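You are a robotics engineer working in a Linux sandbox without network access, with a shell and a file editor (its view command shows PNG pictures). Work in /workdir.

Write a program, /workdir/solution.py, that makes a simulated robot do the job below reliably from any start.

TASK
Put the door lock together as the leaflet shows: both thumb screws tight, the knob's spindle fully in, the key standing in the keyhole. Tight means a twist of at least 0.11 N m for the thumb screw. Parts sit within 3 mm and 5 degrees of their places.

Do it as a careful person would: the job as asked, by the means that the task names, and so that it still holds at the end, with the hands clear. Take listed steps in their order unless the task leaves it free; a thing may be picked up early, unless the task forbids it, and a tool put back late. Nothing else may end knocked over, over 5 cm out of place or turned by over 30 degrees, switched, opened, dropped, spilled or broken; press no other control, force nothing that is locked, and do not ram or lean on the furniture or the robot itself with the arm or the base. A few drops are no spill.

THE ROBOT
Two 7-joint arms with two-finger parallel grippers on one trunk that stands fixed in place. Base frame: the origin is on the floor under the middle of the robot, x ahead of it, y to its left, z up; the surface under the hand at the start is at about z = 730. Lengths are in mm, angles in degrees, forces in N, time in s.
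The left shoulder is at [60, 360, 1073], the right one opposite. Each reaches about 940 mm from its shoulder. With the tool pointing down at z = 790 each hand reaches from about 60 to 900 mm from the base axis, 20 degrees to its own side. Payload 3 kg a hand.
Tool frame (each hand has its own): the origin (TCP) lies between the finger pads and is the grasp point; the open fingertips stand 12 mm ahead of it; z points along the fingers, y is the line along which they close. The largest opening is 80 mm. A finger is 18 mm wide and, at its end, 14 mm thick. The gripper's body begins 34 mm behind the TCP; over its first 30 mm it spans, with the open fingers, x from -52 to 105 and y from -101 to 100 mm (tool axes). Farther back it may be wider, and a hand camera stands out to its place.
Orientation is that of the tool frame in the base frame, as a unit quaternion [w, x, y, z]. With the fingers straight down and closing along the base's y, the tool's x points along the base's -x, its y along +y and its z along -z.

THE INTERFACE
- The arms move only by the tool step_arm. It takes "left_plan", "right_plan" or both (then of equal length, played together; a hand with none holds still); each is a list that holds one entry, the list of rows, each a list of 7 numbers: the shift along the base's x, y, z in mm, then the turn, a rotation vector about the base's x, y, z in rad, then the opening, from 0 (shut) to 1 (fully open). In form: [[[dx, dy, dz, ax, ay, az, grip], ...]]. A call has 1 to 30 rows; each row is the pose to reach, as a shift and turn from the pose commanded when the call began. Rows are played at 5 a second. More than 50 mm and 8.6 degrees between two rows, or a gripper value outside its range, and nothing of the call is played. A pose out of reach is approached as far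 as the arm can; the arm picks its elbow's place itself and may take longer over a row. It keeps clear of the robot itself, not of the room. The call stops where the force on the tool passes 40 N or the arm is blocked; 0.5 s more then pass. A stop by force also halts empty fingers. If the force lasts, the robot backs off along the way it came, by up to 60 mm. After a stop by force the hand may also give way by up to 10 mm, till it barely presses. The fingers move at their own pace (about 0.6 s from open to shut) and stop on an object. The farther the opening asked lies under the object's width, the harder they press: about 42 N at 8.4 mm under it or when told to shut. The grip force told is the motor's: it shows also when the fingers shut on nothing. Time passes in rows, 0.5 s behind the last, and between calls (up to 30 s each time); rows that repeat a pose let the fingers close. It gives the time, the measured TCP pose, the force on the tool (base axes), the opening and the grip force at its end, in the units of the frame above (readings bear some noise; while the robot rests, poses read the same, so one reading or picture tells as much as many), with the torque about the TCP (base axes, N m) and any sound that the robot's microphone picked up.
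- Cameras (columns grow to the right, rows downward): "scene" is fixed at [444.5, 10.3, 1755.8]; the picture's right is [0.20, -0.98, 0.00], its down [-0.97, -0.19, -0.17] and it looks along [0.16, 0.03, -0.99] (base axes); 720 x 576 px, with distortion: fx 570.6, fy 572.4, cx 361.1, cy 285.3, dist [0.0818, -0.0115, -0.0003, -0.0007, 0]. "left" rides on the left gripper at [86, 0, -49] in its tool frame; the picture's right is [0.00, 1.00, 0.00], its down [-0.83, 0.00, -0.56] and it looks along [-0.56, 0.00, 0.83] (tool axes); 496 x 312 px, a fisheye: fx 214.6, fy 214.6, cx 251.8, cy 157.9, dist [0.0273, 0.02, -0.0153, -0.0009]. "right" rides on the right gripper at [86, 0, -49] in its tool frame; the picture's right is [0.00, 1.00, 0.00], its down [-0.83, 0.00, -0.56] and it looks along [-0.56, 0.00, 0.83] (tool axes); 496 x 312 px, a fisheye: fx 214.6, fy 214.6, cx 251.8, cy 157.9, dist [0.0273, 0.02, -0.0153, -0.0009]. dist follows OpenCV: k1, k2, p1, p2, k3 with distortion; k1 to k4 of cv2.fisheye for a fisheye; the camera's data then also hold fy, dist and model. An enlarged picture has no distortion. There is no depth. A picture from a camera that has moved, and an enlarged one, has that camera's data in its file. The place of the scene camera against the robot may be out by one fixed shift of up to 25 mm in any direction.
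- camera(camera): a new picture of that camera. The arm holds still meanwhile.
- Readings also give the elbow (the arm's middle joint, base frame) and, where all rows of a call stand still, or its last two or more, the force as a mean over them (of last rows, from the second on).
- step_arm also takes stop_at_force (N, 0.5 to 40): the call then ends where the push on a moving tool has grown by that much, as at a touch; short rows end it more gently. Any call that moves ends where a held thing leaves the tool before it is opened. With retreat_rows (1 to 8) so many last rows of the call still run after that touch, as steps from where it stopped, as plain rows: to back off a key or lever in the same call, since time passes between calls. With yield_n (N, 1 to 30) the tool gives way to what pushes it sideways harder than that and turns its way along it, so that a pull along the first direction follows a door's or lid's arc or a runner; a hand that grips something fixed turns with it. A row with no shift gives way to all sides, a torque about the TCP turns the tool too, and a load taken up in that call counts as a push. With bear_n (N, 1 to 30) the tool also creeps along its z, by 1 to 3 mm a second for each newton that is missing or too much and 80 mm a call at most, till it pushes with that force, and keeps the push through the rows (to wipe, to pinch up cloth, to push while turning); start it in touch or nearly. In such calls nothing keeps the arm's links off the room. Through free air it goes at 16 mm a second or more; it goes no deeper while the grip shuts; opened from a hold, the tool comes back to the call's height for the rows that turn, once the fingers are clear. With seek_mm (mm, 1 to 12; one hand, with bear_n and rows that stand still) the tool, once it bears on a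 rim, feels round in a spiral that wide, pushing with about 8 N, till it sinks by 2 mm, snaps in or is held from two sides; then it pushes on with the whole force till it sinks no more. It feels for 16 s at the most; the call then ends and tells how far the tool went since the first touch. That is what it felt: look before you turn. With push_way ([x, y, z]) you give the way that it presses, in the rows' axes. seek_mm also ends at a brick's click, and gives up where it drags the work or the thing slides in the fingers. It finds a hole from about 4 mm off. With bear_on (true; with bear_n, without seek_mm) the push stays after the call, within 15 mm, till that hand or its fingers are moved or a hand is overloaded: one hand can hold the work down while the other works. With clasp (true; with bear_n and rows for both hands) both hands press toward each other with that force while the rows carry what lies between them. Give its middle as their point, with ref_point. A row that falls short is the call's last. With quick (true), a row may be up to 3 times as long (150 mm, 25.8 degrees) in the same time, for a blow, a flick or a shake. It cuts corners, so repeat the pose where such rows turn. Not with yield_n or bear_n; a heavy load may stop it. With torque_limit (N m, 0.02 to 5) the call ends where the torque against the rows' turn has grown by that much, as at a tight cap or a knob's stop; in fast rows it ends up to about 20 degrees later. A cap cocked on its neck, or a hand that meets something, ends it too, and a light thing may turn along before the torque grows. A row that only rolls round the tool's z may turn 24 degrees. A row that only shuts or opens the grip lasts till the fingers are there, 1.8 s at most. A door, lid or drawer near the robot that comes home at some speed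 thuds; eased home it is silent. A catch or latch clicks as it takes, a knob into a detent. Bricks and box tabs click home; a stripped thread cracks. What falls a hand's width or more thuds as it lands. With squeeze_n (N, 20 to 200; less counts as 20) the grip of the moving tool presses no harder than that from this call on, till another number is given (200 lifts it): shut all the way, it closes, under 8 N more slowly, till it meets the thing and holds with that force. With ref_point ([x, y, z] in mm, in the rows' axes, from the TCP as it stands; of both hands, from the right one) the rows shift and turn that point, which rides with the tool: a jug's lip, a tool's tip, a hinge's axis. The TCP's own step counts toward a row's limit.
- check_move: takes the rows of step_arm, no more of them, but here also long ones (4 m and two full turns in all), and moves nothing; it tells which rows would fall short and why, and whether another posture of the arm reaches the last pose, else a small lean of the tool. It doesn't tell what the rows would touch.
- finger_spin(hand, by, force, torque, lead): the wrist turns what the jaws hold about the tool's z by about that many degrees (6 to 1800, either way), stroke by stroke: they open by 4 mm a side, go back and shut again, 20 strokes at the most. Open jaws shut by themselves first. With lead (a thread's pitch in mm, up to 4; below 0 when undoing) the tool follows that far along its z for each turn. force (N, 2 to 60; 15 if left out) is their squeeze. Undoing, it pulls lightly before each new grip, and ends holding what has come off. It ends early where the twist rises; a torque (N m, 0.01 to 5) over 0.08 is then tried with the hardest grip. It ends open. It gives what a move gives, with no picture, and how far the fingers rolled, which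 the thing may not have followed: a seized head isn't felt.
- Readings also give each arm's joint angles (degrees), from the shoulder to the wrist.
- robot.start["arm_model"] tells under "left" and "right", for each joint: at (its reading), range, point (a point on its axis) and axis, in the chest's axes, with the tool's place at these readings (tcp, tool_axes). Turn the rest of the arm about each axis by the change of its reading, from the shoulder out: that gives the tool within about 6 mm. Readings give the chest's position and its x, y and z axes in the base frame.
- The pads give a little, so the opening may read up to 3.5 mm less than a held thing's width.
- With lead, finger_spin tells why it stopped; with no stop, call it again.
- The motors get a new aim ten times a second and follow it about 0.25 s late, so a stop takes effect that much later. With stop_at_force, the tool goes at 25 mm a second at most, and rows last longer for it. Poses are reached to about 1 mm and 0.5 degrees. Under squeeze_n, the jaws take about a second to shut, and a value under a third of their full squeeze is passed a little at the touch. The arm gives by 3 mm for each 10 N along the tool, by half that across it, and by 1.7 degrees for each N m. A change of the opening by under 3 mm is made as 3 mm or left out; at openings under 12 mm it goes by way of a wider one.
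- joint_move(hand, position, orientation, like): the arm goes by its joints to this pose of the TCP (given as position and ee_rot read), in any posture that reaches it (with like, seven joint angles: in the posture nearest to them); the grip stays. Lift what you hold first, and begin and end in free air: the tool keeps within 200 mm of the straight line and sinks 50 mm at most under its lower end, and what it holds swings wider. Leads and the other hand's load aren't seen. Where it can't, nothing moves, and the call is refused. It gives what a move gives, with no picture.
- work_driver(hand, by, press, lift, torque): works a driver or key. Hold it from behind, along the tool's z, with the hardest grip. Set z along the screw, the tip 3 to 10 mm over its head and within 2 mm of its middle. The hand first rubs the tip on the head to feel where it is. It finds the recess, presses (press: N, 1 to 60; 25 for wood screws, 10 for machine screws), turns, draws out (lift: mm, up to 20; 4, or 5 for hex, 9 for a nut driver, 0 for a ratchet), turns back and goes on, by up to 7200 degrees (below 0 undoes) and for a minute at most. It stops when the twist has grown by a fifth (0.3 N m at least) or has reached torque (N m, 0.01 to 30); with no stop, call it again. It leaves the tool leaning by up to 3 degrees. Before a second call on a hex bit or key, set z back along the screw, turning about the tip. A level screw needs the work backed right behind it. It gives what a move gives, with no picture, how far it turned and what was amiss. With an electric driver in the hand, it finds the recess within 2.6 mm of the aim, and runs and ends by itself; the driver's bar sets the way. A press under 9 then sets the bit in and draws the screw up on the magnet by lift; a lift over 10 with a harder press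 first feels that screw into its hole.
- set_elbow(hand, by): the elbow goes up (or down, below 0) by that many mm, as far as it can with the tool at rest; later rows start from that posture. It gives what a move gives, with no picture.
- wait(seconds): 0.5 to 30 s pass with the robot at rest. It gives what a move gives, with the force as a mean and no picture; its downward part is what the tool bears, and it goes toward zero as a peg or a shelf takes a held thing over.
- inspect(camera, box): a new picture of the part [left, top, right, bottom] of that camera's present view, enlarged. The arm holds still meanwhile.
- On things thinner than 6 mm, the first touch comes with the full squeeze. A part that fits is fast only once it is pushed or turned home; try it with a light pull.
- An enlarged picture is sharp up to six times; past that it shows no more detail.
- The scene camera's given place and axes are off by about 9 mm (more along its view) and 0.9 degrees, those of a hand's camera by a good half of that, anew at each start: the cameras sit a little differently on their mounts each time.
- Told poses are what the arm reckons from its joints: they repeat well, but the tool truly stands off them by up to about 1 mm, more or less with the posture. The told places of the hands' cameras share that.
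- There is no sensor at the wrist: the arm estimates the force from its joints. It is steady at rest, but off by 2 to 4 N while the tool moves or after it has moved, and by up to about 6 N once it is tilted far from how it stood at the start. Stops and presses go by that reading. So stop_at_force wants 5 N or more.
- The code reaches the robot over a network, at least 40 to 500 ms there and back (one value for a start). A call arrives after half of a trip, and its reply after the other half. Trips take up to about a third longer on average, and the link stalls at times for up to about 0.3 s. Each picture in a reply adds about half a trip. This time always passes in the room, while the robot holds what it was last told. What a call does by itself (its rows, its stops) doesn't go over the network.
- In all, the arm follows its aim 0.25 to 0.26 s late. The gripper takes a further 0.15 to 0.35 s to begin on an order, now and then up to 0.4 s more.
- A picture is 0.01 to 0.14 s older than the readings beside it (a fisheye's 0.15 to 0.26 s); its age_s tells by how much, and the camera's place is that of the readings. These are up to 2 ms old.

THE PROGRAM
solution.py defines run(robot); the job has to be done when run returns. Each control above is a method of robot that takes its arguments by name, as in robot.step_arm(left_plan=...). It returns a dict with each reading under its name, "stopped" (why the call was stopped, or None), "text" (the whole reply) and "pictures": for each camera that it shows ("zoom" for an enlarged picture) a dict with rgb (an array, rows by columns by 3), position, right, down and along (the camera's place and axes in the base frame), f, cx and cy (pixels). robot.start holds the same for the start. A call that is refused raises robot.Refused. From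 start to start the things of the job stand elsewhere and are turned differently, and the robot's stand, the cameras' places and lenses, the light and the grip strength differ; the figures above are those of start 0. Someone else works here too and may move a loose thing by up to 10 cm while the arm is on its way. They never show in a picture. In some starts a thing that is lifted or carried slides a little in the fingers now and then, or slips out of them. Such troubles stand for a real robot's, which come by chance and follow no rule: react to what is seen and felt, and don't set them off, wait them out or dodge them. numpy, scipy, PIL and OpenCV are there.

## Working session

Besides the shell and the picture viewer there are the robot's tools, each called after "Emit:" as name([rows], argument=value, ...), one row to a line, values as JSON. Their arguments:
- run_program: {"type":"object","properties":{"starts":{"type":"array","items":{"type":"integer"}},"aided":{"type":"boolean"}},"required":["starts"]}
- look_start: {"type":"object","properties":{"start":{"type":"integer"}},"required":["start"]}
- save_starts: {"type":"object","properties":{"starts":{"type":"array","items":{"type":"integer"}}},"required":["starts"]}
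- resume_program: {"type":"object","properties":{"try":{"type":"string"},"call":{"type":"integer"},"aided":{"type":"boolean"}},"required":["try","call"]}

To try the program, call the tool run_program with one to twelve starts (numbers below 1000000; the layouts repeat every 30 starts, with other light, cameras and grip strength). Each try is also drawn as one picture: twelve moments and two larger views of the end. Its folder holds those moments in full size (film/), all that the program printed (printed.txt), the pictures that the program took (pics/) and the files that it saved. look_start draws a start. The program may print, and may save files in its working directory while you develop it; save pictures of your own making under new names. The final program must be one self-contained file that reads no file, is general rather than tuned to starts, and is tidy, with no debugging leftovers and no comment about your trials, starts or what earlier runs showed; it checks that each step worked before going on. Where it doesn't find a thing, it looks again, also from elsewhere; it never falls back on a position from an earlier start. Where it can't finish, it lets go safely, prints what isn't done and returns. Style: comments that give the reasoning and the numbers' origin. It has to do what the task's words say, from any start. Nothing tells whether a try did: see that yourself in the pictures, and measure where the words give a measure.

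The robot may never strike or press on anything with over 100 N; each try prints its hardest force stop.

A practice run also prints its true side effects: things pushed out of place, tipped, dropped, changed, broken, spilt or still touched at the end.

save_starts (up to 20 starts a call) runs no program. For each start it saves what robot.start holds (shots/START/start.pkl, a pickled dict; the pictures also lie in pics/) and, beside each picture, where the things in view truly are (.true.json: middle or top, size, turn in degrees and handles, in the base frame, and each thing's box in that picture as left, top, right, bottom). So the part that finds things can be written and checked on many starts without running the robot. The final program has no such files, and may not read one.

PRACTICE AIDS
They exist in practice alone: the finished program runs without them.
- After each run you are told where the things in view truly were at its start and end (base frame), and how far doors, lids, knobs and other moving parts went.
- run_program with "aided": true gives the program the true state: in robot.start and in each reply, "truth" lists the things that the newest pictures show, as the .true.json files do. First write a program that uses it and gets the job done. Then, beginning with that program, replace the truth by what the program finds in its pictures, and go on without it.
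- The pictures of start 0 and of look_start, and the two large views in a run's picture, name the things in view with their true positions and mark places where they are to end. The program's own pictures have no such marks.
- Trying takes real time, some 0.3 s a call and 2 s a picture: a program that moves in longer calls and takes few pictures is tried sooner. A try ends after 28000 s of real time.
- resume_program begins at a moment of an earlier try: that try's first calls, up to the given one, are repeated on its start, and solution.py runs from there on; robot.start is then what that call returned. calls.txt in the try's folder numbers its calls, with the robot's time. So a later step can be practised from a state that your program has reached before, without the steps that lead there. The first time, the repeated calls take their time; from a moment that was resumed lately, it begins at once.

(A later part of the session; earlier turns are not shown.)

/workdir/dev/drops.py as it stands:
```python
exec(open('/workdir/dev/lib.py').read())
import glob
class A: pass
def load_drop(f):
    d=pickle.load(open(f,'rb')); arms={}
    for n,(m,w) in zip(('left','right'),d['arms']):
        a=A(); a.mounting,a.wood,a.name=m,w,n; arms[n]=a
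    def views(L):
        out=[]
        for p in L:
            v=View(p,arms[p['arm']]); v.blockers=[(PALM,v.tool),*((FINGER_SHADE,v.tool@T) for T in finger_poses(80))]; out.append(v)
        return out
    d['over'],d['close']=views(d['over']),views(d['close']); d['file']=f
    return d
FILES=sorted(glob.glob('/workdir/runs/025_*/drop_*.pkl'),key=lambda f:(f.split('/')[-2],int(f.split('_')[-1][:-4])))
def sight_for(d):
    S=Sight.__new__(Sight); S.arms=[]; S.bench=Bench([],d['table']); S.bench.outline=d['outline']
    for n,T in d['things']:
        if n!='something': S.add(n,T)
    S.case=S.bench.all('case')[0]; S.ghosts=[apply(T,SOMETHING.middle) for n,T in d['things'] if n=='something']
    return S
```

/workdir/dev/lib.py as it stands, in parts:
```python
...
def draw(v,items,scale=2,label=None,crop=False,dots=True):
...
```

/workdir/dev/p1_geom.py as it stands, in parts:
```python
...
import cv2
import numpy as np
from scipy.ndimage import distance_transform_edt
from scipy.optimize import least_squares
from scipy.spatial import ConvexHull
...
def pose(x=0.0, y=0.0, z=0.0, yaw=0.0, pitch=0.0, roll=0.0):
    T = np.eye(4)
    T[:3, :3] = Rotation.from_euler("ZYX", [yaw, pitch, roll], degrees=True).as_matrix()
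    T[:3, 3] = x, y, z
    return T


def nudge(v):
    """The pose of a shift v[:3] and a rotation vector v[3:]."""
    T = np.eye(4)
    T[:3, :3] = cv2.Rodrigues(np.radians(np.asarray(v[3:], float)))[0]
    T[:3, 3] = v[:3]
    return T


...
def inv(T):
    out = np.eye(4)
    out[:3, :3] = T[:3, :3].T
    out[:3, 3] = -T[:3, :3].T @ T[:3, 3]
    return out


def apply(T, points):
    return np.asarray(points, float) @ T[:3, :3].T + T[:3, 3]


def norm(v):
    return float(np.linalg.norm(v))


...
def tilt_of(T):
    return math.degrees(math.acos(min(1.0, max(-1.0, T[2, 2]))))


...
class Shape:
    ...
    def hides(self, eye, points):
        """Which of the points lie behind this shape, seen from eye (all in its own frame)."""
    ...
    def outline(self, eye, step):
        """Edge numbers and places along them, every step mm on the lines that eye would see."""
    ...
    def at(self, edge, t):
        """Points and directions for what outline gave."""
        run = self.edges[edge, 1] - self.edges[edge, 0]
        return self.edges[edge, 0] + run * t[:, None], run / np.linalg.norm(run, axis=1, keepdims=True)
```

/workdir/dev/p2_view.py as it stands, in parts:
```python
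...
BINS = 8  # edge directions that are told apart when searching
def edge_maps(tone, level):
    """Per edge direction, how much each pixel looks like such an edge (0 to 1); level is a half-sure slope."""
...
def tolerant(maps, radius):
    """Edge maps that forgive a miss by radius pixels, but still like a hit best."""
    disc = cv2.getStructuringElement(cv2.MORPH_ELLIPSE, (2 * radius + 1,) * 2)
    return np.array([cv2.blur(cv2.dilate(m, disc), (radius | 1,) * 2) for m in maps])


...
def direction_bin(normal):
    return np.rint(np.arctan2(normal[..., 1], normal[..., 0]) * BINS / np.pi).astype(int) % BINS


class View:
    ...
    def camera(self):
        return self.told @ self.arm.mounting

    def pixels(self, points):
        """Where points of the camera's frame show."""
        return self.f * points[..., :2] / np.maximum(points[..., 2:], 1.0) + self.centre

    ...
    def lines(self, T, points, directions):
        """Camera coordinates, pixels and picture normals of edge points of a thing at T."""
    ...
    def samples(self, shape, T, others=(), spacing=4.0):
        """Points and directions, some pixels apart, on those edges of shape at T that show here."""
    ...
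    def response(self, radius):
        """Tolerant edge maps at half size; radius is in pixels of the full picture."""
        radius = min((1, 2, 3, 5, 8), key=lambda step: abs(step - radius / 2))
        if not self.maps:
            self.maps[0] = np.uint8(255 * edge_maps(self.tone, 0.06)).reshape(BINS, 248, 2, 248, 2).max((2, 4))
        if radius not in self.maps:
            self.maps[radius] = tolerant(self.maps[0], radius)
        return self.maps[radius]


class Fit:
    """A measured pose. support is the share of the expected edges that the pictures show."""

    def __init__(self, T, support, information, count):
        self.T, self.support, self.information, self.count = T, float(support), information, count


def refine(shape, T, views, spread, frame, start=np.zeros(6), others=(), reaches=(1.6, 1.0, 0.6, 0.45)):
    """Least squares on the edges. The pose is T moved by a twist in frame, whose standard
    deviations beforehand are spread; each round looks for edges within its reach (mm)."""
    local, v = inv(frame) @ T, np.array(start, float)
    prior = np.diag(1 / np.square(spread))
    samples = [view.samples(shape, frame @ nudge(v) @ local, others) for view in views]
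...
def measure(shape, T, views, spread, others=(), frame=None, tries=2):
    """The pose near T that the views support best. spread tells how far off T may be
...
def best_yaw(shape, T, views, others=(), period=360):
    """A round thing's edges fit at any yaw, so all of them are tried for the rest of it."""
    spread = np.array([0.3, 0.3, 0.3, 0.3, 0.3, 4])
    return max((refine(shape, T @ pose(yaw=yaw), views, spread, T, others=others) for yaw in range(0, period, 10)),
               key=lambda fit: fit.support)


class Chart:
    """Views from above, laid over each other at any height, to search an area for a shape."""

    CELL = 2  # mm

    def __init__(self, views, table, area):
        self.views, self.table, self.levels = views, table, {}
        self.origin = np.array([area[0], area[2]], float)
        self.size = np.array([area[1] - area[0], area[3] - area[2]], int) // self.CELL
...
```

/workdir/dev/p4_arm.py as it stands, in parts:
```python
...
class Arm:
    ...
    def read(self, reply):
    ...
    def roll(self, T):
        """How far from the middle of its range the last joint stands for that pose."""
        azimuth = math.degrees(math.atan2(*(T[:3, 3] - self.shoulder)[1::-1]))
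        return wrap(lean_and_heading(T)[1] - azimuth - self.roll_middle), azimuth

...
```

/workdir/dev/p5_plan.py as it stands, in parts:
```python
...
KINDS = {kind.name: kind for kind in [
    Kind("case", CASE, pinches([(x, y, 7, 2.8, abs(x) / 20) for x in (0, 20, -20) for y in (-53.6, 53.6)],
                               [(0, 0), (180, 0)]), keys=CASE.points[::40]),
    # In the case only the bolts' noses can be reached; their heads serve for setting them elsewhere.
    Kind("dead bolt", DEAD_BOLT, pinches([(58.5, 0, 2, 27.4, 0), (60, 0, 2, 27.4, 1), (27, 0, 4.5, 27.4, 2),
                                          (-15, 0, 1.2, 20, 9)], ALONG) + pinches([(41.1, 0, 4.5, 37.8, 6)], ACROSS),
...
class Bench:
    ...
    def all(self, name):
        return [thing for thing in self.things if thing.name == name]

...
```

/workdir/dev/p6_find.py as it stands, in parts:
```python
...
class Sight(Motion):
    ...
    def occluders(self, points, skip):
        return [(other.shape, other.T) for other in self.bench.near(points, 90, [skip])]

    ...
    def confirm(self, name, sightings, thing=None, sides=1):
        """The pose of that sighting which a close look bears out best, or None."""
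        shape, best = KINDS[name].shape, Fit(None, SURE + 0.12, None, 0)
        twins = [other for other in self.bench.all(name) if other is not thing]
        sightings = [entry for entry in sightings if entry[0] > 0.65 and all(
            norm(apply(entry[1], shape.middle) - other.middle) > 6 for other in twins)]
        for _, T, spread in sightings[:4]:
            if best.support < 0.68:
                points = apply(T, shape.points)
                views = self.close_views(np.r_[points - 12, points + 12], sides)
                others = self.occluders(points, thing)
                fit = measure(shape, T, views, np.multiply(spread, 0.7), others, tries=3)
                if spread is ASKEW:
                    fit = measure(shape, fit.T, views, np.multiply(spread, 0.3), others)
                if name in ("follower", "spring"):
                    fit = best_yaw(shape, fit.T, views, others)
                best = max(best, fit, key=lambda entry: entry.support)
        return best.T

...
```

```bash
cd /workdir && python3 - <<'E'
s=open('dev/p2_view.py').read()
new='''def any_poses(shape, views, places, others, count):
    """Rough poses, all differently turned, for a thing that lies anyhow with its middle at one of the places."""
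    centre, cell = places.mean(0), max(1.2, shape.radius / 16)
    turns = Rotation.random(24000, random_state=1)  # about 9 degrees apart
    matrices = np.float32(turns.as_matrix())
    # What shows of the shape from 300 sides: 48 points each, and their edges' directions.
    sides, patterns = matrices[:300, 2], []
    for eye in shape.middle + 200 * sides:
        points, directions = shape.at(*shape.outline(eye, cell / 2))
        shown = np.c_[points - shape.middle, directions][~shape.hides(eye, points)]
        patterns.append(shown[np.linspace(0, len(shown) - 1, 48).astype(int)].reshape(96, 3))
    tables = []
    for view in views:
        back = inv(view.camera)
        middle = apply(back, centre)
        scale = cell * view.f / middle[2]  # pixels to a cell
        shifts = np.rint((view.pixels(apply(back, places)) - view.pixels(middle)) / scale).astype(int)
        span, rim = np.abs(shifts).max(), int(2 * shape.radius / cell)
        maps = view.unexplained(others, view.pixels(middle), scale, span + rim)
        seen = np.float32(patterns)[(((view.camera[:3, 3] - centre) @ matrices) @ sides.T).argmax(1)]
        seen = seen @ np.float32(back[:3, :3] @ matrices).transpose(0, 2, 1)
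        uv = view.pixels(middle + seen[:, ::2])
        bins = direction_bin((view.pixels(middle + seen[:, ::2] + 0.1 * seen[:, 1::2]) - uv) @ [[0, 1], [-1, 0]])
        cells = np.clip(np.rint((uv - view.pixels(middle)) / scale), -rim, rim).astype(np.int8) + np.int8(rim)
        tables.append((sliding_window_view(maps, (2 * span + 1,) * 2, (1, 2)), np.int8(bins), cells, shifts + span))
    best, where = [], []
    for chunk in np.split(np.arange(len(turns)), 240):
        score = sum(windows[bins[chunk], cells[chunk, :, 1], cells[chunk, :, 0]].sum(1, np.uint16)[:, shifts[:, 1], shifts[:, 0]]
                    for windows, bins, cells, shifts in tables)
        best += list(score.max(1))
        where += list(score.argmax(1))
    best, found = np.array(best, float), []
    for _ in range(count):
        k = best.argmax()
        best[((turns * turns[k].inv()).magnitude() < 0.3) & (np.linalg.norm(places[where] - places[where[k]], axis=1) < 8)] = 0
        found.append(nudge(np.r_[places[where[k]], turns[k].as_rotvec(degrees=True)]) @ pose(*-shape.middle))
    return found


class Chart:'''
s=s.replace('class Chart:',new)
s=s.replace('''        return self.maps[radius]

''','''        return self.maps[radius]

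    def unexplained(self, others, middle, scale, half):
        """Tolerant maps of the edges that the others do not account for: half cells of scale pixels around middle."""
        maps = np.uint8(100 * edge_maps(self.tone, 0.06))
        for shape, T in [*others, *self.blockers]:
            _, uv, normal = self.lines(T, *self.samples(shape, T, others, 2.0))
            for (u, v), k in zip(np.rint(uv).astype(int), direction_bin(normal)):
                maps[np.arange(k - 2, k + 3) % BINS, v - 3:v + 4, u - 3:u + 4] = 0
        warp = np.c_[scale * np.eye(2), middle - scale * half]
        maps = np.array([cv2.warpAffine(m, warp, (2 * half + 1,) * 2, flags=cv2.INTER_LINEAR | cv2.WARP_INVERSE_MAP)
                         for m in tolerant(maps, round(scale))])
        return np.uint8(np.maximum(maps - 0.3 * np.roll(maps, BINS // 2, 0), 0))

''')
open('dev/p2_view.py','w').write(s)
s=open('dev/p1_geom.py').read()
s=s.replace("import numpy as np\n","import numpy as np\nfrom numpy.lib.stride_tricks import sliding_window_view\n")
open('dev/p1_geom.py','w').write(s)
E
cat > dev/t9.py <<'E'
exec(open('/workdir/dev/drops.py').read())
par=int(sys.argv[1]); sel=[int(a) for a in sys.argv[2:]]
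for k,f in [(k,f) for k,f in enumerate(FILES) if k in sel or not sel][par::2]:
    d=load_drop(f); t=d['truth']; S=sight_for(d); t0=time.time(); name=d['name']; shape=KINDS[name].shape
    if not sel and t['tilt']<3 and name not in('follower','spring') and k%3: continue
    c0=np.array(t['centre']); c=c0+np.random.default_rng(k).uniform(-6,6,3); cell=max(1.2,shape.radius/16)
    places=np.mgrid[-15:15:cell,-15:15:cell,1:50:1.3*cell].reshape(3,-1).T+[*c[:2],d['table']]
    others=S.occluders(places,None); V=d['close']
    P=any_poses(shape,V,places,others,20); t1=time.time()
    fits=[measure(shape,T,V,np.r_[[cell*0.8]*3,4,4,4],others,tries=1) for T in P]
    fits=[measure(shape,x.T,V,(1,1,1,2,2,2),others,tries=1) if x.support>0.75*max(y.support for y in fits) else x for x in fits]
    good=[norm(apply(x.T,shape.middle)-c0)<4 and abs(tilt_of(x.T)-t['tilt'])<7 for x in fits]
    b=max(range(len(fits)),key=lambda i:fits[i].support)
    wrong=max([x for x,g in zip(fits,good) if not g],key=lambda x:x.support,default=None); right=max([x for x,g in zip(fits,good) if g],key=lambda x:x.support,default=None)
    ds=lambda x:'none' if x is None else f's{x.support:.2f} n{x.count} t{tilt_of(x.T):.0f} d{norm(apply(x.T,shape.middle)-c0):.0f}'
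    print(k,name,t['tilt'],'OK' if good[b] else 'BAD','first',good.index(True) if any(good) else None,'| right',ds(right),'| wrong',ds(wrong),f'{t1-t0:.0f}+{time.time()-t1:.0f}s',flush=True)
    pickle.dump([(x.T,x.support,x.count,g) for x,g in zip(fits,good)],open(f'/tmp/any_{k}.pkl','wb'))
E
(OMP_NUM_THREADS=1 timeout 570 python3 dev/t9.py 0 > /tmp/o0 2>&1 & OMP_NUM_THREADS=1 timeout 570 python3 dev/t9.py 1 > /tmp/o1 2>&1; wait); cat /tmp/o0 /tmp/o1 | sort -n
```

```text
0 thumb screw 61 OK first 16 | right s0.72 n392 t61 d1 | wrong s0.39 n369 t10 d8 4+1s
2 key 89 BAD first None | right none | wrong s0.58 n397 t3 d43 2+1s
3 follower 0 OK first 0 | right s0.65 n531 t1 d2 | wrong s0.57 n515 t178 d9 5+1s
4 spring 0 BAD first None | right none | wrong s0.61 n747 t6 d7 4+2s
6 lever 0 OK first 3 | right s0.63 n797 t4 d1 | wrong s0.52 n821 t12 d0 2+1s
7 lever 4 BAD first None | right none | wrong s0.41 n394 t85 d18 2+1s
9 latch bolt 0 OK first 1 | right s0.74 n762 t1 d1 | wrong s0.50 n747 t95 d11 1+1s
12 thumb screw 90 BAD first None | right none | wrong s0.58 n477 t177 d22 5+1s
13 key 70 OK first 0 | right s0.59 n505 t68 d1 | wrong s0.50 n399 t52 d7 2+1s
14 follower 0 BAD first None | right none | wrong s0.65 n666 t5 d8 4+1s
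15 spring 0 BAD first None | right none | wrong s0.63 n754 t7 d10 3+2s
17 lever 177 BAD first 11 | right s0.76 n731 t171 d1 | wrong s0.78 n329 t168 d2 2+1s
18 lever 171 BAD first None | right none | wrong s0.55 n773 t162 d2 2+1s
20 latch bolt 177 OK first 6 | right s0.60 n1440 t179 d2 | wrong s0.42 n1132 t166 d6 2+1s
21 knob 0 BAD first 1 | right s0.58 n303 t6 d2 | wrong s0.60 n299 t18 d8 2+1s
22 thumb screw 180 OK first 0 | right s0.67 n439 t179 d1 | wrong s0.56 n302 t9 d11 4+1s
24 key 123 BAD first None | right none | wrong s0.56 n665 t121 d8 2+1s
25 follower 90 OK first 1 | right s0.82 n318 t89 d2 | wrong s0.77 n263 t88 d5 4+1s
26 spring 96 OK first 1 | right s0.58 n628 t96 d2 | wrong s0.54 n622 t94 d5 3+2s
27 lever 21 OK first 0 | right s0.85 n708 t20 d1 | wrong s0.58 n298 t18 d7 2+1s
28 lever 4 OK first 3 | right s0.74 n700 t2 d2 | wrong s0.50 n278 t92 d12 2+1s
29 lever 167 OK first 8 | right s0.63 n766 t174 d2 | wrong s0.52 n800 t157 d6 2+1s
30 dead bolt 174 OK first 0 | right s0.73 n851 t173 d1 | wrong s0.50 n923 t12 d8 2+1s
32 knob 72 BAD first None | right none | wrong s0.49 n738 t76 d12 2+1s
33 thumb screw 0 OK first 0 | right s0.80 n343 t3 d2 | wrong none 4+1s
35 key 89 OK first 1 | right s0.67 n755 t88 d0 | wrong s0.44 n755 t77 d1 2+1s
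36 spring 0 OK first 0 | right s0.56 n671 t3 d2 | wrong s0.53 n652 t8 d2 3+2s
38 lever 180 OK first 6 | right s0.70 n876 t173 d1 | wrong s0.49 n910 t159 d1 2+1s
39 dead bolt 0 OK first 8 | right s0.76 n870 t1 d2 | wrong s0.63 n791 t172 d8 1+1s
40 latch bolt 18 BAD first 0 | right s0.63 n741 t18 d0 | wrong s0.70 n758 t9 d1 1+1s
41 knob 72 OK first 0 | right s0.62 n606 t72 d2 | wrong none 2+1s
42 thumb screw 0 OK first 0 | right s0.75 n350 t0 d1 | wrong s0.61 n350 t9 d3 4+1s
43 thumb screw 90 OK first 6 | right s0.66 n367 t86 d1 | wrong s0.59 n290 t87 d9 3+1s
44 key 89 OK first 10 | right s0.61 n885 t91 d3 | wrong s0.57 n933 t79 d2 2+1s
45 follower 0 OK first 0 | right s0.73 n535 t1 d1 | wrong s0.63 n509 t1 d10 4+1s
46 spring 0 OK first 0 | right s0.58 n649 t3 d0 | wrong s0.55 n543 t7 d4 3+2s
48 lever 0 OK first 1 | right s0.71 n783 t5 d1 | wrong s0.52 n791 t18 d1 2+1s
51 thumb screw 180 OK first 5 | right s0.62 n438 t179 d1 | wrong s0.56 n348 t9 d9 4+1s
52 thumb screw 61 BAD first None | right none | wrong s0.45 n353 t8 d4 3+1s
53 key 89 BAD first 18 | right s0.50 n813 t92 d2 | wrong s0.50 n765 t96 d1 2+1s
54 follower 0 OK first 1 | right s0.71 n530 t2 d2 | wrong s0.62 n518 t2 d5 4+1s
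55 spring 0 BAD first None | right none | wrong s0.54 n639 t16 d2 3+2s
57 lever 176 OK first 2 | right s0.64 n748 t171 d2 | wrong s0.52 n730 t165 d3 2+1s
59 latch bolt 90 OK first 0 | right s0.71 n696 t89 d2 | wrong s0.48 n568 t92 d5 1+1s
60 knob 0 OK first 0 | right s0.64 n310 t3 d2 | wrong s0.59 n309 t8 d4 2+1s
61 thumb screw 90 OK first 0 | right s0.65 n341 t89 d2 | wrong none 4+1s
63 key 88 OK first 0 | right s0.58 n756 t87 d1 | wrong s0.40 n793 t104 d6 2+1s
64 spring 161 OK first 0 | right s0.53 n614 t160 d1 | wrong s0.50 n654 t172 d1 3+2s
66 lever 10 OK first 3 | right s0.77 n708 t7 d0 | wrong s0.46 n609 t22 d5 2+1s
68 dead bolt 9 OK first 1 | right s0.79 n855 t9 d1 | wrong s0.64 n619 t169 d15 2+1s
69 latch bolt 94 OK first 0 | right s0.67 n635 t94 d2 | wrong s0.46 n597 t90 d7 1+1s
71 thumb screw 90 OK first 1 | right s0.69 n344 t88 d1 | wrong s0.62 n350 t91 d8 3+1s
72 thumb screw 90 OK first 0 | right s0.71 n370 t89 d2 | wrong none 4+1s
73 key 89 BAD first None | right none | wrong s0.45 n339 t28 d25 2+1s
74 follower 180 OK first 0 | right s0.76 n566 t179 d2 | wrong s0.64 n555 t179 d9 4+1s
75 lever 177 OK first 0 | right s0.62 n645 t173 d2 | wrong s0.59 n649 t166 d1 2+1s
78 latch bolt 90 OK first 0 | right s0.73 n693 t91 d2 | wrong s0.50 n671 t91 d8 2+1s
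```

```bash
cd /workdir && python3 - <<'E'
s=open('dev/p2_view.py').read()
old=s[s.index('def any_poses('):s.index('class Chart:')]
new='''def any_poses(shape, views, places, others, count):
    """Rough poses, all different, for a thing that lies anyhow with its middle at one of the places."""
    centre, cell = places.mean(0), max(1.2, shape.radius / 20)
    turns = Rotation.random(48000, random_state=1)  # about 7 degrees apart
    matrices = np.float32(turns.as_matrix())
    # What shows of the shape from 300 sides: 48 points with their edges' directions, and the length of it all.
    sides, patterns, lengths = matrices[:300, 2], [], []
    for eye in shape.middle + 200 * sides:
        points, directions = shape.at(*shape.outline(eye, cell / 2))
        shown = np.c_[points - shape.middle, directions][~shape.hides(eye, points)]
        patterns.append(shown[np.linspace(0, len(shown) - 1, 48).astype(int)].reshape(96, 3))
        lengths.append(len(shown))
    tables = []
    for view in views:
        back = np.float32(inv(view.camera))
        middle = np.float32(apply(back, centre))
        scale = cell * view.f / middle[2]  # pixels to a cell
        shifts = np.rint((view.pixels(apply(back, places)) - view.pixels(middle)) / scale).astype(int)
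        span, rim = np.abs(shifts).max(), int(1.5 * shape.radius / cell)
        maps = view.unexplained(others, view.pixels(middle), scale, span + rim)
        tables.append((view, back, middle, scale, rim, sliding_window_view(maps, (2 * span + 1,) * 2, (1, 2)), shifts + span))
    best, where = [], []
    for chunk in np.split(matrices, 240):
        score = 0
        for view, back, middle, scale, rim, windows, shifts in tables:
            side = (((view.camera[:3, 3] - centre) @ chunk) @ sides.T).argmax(1)
            seen = np.float32(patterns)[side] @ (back[:3, :3] @ chunk).transpose(0, 2, 1)
            uv = view.pixels(middle + seen[:, ::2])
            bins = direction_bin((view.pixels(middle + seen[:, ::2] + 0.1 * seen[:, 1::2]) - uv) @ [[0, 1], [-1, 0]])
            u, v = np.clip(np.rint((uv - view.pixels(middle)) / scale) + rim, 0, 2 * rim).astype(int).transpose(2, 0, 1)
            # Bare wood scores about 20 of 100, and a long outline that fits says more than a short one.
            hits = windows[bins, v, u].sum(1, np.int16)[:, shifts[:, 1], shifts[:, 0]] - np.int16(BASE * 48)
            score = score + hits * np.float32(lengths)[side, None] ** POWER
        best += list(score.max(1))
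        where += list(score.argmax(1))
    best, found = np.array(best), []
    for _ in range(count):
        k = best.argmax()
        best[((turns * turns[k].inv()).magnitude() < 0.3) & (np.linalg.norm(places[where] - places[where[k]], axis=1) < 8)] = -np.inf
        found.append(nudge(np.r_[places[where[k]], turns[k].as_rotvec(degrees=True)]) @ pose(*-shape.middle))
    return found


'''
open('dev/p2_view.py','w').write(s.replace(old,new))
E
cat > dev/t9.py <<'E'
exec(open('/workdir/dev/drops.py').read())
par=int(sys.argv[1]); BASE=int(os.environ.get('BASE',20)); POWER=float(os.environ.get('POWER',0.5)); sel=[int(a) for a in sys.argv[2:]]
for k,f in [(k,f) for k,f in enumerate(FILES) if k in sel or not sel][par::2]:
    d=load_drop(f); t=d['truth']; S=sight_for(d); t0=time.time(); name=d['name']; shape=KINDS[name].shape
    if not sel and t['tilt']<3 and name not in('follower','spring') and k%3: continue
    c0=np.array(t['centre']); c=c0+np.random.default_rng(k).uniform(-6,6,3); cell=max(1.2,shape.radius/20)
    places=np.mgrid[-15:15:cell,-15:15:cell,1:50:1.3*cell].reshape(3,-1).T+[*c[:2],d['table']]
    others=S.occluders(places,None); V=d['close']
    P=any_poses(shape,V,places,others,30); t1=time.time()
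    first=[i for i,T in enumerate(P) if norm(apply(T,shape.middle)-c0)<6 and abs(tilt_of(T)-t['tilt'])<15][:1]
    W=lambda x:(x.support-0.25)*x.count**0.5
    fits=[measure(shape,T,V,(2,2,2,6,6,6),others,tries=2) for T in P]
    for keep,spread in ((12,(1.5,1.5,1.5,5,5,5)),(8,(1,1,1,3,3,3))):
        fits=[max(x,measure(shape,x.T,V,spread,others,tries=2),key=W) for x in sorted(fits,key=W)[-keep:]]
    if name in('follower','spring'): fits=[max(x,best_yaw(shape,x.T,V,others),key=W) for x in fits]
    good=[norm(apply(x.T,shape.middle)-c0)<4 and abs(tilt_of(x.T)-t['tilt'])<10 for x in fits]
    b=max(range(len(fits)),key=lambda i:W(fits[i]))
    wrong=max([x for x,g in zip(fits,good) if not g],key=W,default=None); right=max([x for x,g in zip(fits,good) if g],key=W,default=None)
    ds=lambda x:'none' if x is None else f's{x.support:.2f} n{x.count} t{tilt_of(x.T):.0f} d{norm(apply(x.T,shape.middle)-c0):.0f}'
    print(k,name,t['tilt'],'OK' if good[b] else 'BAD',first,'|',ds(right),'| wrong',ds(wrong),f'{t1-t0:.0f}+{time.time()-t1:.0f}s',flush=True)
    cv2.imwrite(f'/tmp/any_{k}.png',np.hstack([cv2.resize(draw(v,[(shape,fits[b].T)],2,k),(400,400),interpolation=cv2.INTER_AREA) for v in V[:3]]))
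E
(OMP_NUM_THREADS=1 timeout 575 python3 dev/t9.py 0 > /tmp/o0 2>&1 & OMP_NUM_THREADS=1 timeout 575 python3 dev/t9.py 1 > /tmp/o1 2>&1; wait); cat /tmp/o0 /tmp/o1 | sort -n
```

```text
0 thumb screw 61 BAD [] | none | wrong s0.41 n557 t173 d7 12+2s
2 key 89 OK [2] | s0.64 n852 t87 d1 | wrong none 6+3s
3 follower 0 OK [0] | s0.65 n528 t2 d2 | wrong s0.57 n514 t178 d7 13+7s
4 spring 0 BAD [0] | s0.54 n733 t5 d1 | wrong s0.56 n790 t15 d15 8+10s
6 lever 0 OK [1] | s0.65 n757 t1 d0 | wrong s0.60 n833 t11 d1 7+2s
7 lever 4 OK [5] | s0.56 n740 t5 d1 | wrong s0.40 n364 t86 d18 7+2s
9 latch bolt 0 OK [] | s0.78 n840 t2 d2 | wrong s0.55 n763 t21 d9 4+2s
12 thumb screw 90 BAD [] | none | wrong s0.60 n485 t178 d21 13+2s
13 key 70 OK [0] | s0.60 n514 t68 d1 | wrong none 6+2s
14 follower 0 BAD [] | s0.66 n625 t2 d3 | wrong s0.70 n606 t2 d6 11+7s
15 spring 0 BAD [] | none | wrong s0.69 n708 t3 d5 8+11s
17 lever 177 OK [1] | s0.83 n768 t176 d1 | wrong s0.83 n413 t173 d5 7+3s
18 lever 171 OK [3] | s0.73 n791 t173 d1 | wrong s0.61 n772 t8 d14 7+3s
20 latch bolt 177 OK [0] | s0.65 n1377 t176 d1 | wrong s0.63 n1406 t178 d4 6+3s
21 knob 0 OK [0] | s0.61 n323 t7 d1 | wrong s0.60 n300 t11 d5 6+2s
22 thumb screw 180 OK [0] | s0.66 n490 t177 d1 | wrong none 13+2s
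24 key 123 BAD [] | none | wrong s0.57 n661 t122 d9 5+3s
25 follower 90 OK [0] | s0.81 n355 t93 d2 | wrong s0.82 n307 t92 d6 13+5s
26 spring 96 OK [0] | s0.64 n632 t98 d2 | wrong s0.59 n530 t97 d6 9+9s
27 lever 21 OK [0] | s0.86 n712 t20 d1 | wrong s0.61 n703 t159 d1 7+3s
28 lever 4 OK [0] | s0.75 n763 t5 d1 | wrong none 7+2s
29 lever 167 OK [2] | s0.78 n759 t166 d1 | wrong s0.59 n752 t14 d2 7+2s
30 dead bolt 174 OK [1] | s0.74 n862 t173 d1 | wrong none 4+2s
32 knob 72 BAD [] | none | wrong s0.55 n745 t74 d10 5+2s
33 thumb screw 0 OK [0] | s0.83 n346 t1 d2 | wrong none 13+2s
35 key 89 OK [0] | s0.68 n749 t88 d1 | wrong none 6+3s
36 spring 0 OK [0] | s0.58 n681 t4 d1 | wrong none 9+12s
38 lever 180 OK [] | s0.74 n884 t176 d1 | wrong none 6+2s
39 dead bolt 0 OK [] | s0.81 n1028 t1 d1 | wrong s0.72 n947 t175 d8 4+2s
40 latch bolt 18 OK [0] | s0.69 n758 t9 d1 | wrong s0.65 n562 t94 d20 4+3s
41 knob 72 OK [0] | s0.61 n607 t72 d1 | wrong none 7+2s
42 thumb screw 0 OK [0] | s0.77 n351 t1 d1 | wrong none 13+2s
43 thumb screw 90 OK [9] | s0.67 n386 t86 d1 | wrong s0.66 n380 t93 d8 11+1s
44 key 89 OK [7] | s0.68 n903 t86 d1 | wrong none 6+3s
45 follower 0 OK [0] | s0.74 n525 t1 d1 | wrong none 12+5s
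46 spring 0 OK [0] | s0.61 n642 t3 d2 | wrong s0.59 n668 t1 d5 10+16s
48 lever 0 OK [1] | s0.73 n793 t2 d1 | wrong none 9+3s
51 thumb screw 180 OK [6] | s0.66 n474 t179 d2 | wrong none 11+2s
52 thumb screw 61 BAD [] | none | wrong s0.45 n517 t175 d11 14+3s
53 key 89 OK [5] | s0.66 n798 t86 d1 | wrong none 5+3s
54 follower 0 OK [0] | s0.73 n540 t1 d2 | wrong s0.65 n476 t180 d10 16+8s
55 spring 0 OK [1] | s0.63 n658 t4 d1 | wrong none 9+13s
57 lever 176 OK [0] | s0.72 n737 t175 d2 | wrong none 9+3s
59 latch bolt 90 OK [1] | s0.72 n714 t89 d2 | wrong s0.48 n660 t90 d12 5+3s
60 knob 0 OK [4] | s0.64 n311 t3 d2 | wrong none 7+2s
61 thumb screw 90 OK [0] | s0.70 n377 t92 d2 | wrong none 15+3s
63 key 88 OK [1] | s0.59 n761 t87 d1 | wrong none 6+3s
64 spring 161 OK [0] | s0.61 n630 t162 d1 | wrong s0.52 n691 t10 d6 10+13s
66 lever 10 OK [0] | s0.85 n743 t5 d0 | wrong none 7+2s
68 dead bolt 9 OK [1] | s0.80 n858 t9 d1 | wrong s0.63 n697 t168 d15 4+3s
69 latch bolt 94 OK [0] | s0.69 n635 t94 d2 | wrong s0.60 n665 t92 d6 4+3s
71 thumb screw 90 OK [3] | s0.77 n355 t89 d2 | wrong none 14+3s
72 thumb screw 90 OK [0] | s0.72 n372 t89 d1 | wrong none 13+2s
73 key 89 OK [8] | s0.57 n749 t86 d1 | wrong none 6+2s
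74 follower 180 OK [0] | s0.78 n584 t179 d1 | wrong s0.64 n602 t2 d7 12+5s
75 lever 177 OK [0] | s0.70 n718 t176 d1 | wrong none 7+3s
78 latch bolt 90 OK [0] | s0.75 n763 t89 d1 | wrong s0.56 n789 t89 d6 4+2s
```

```bash
cd /workdir && python3 -c "
import cv2,numpy as np
ims=[cv2.resize(cv2.imread(f'/tmp/any_{k}.png'),None,fx=0.7,fy=0.7,interpolation=cv2.INTER_AREA) for k in (0,4,12,14,15,24,32,52)]
cv2.imwrite('out/m.png',np.vstack([np.hstack(ims[i:i+2]) for i in range(0,8,2)]))"
```

```text
(no output)
```

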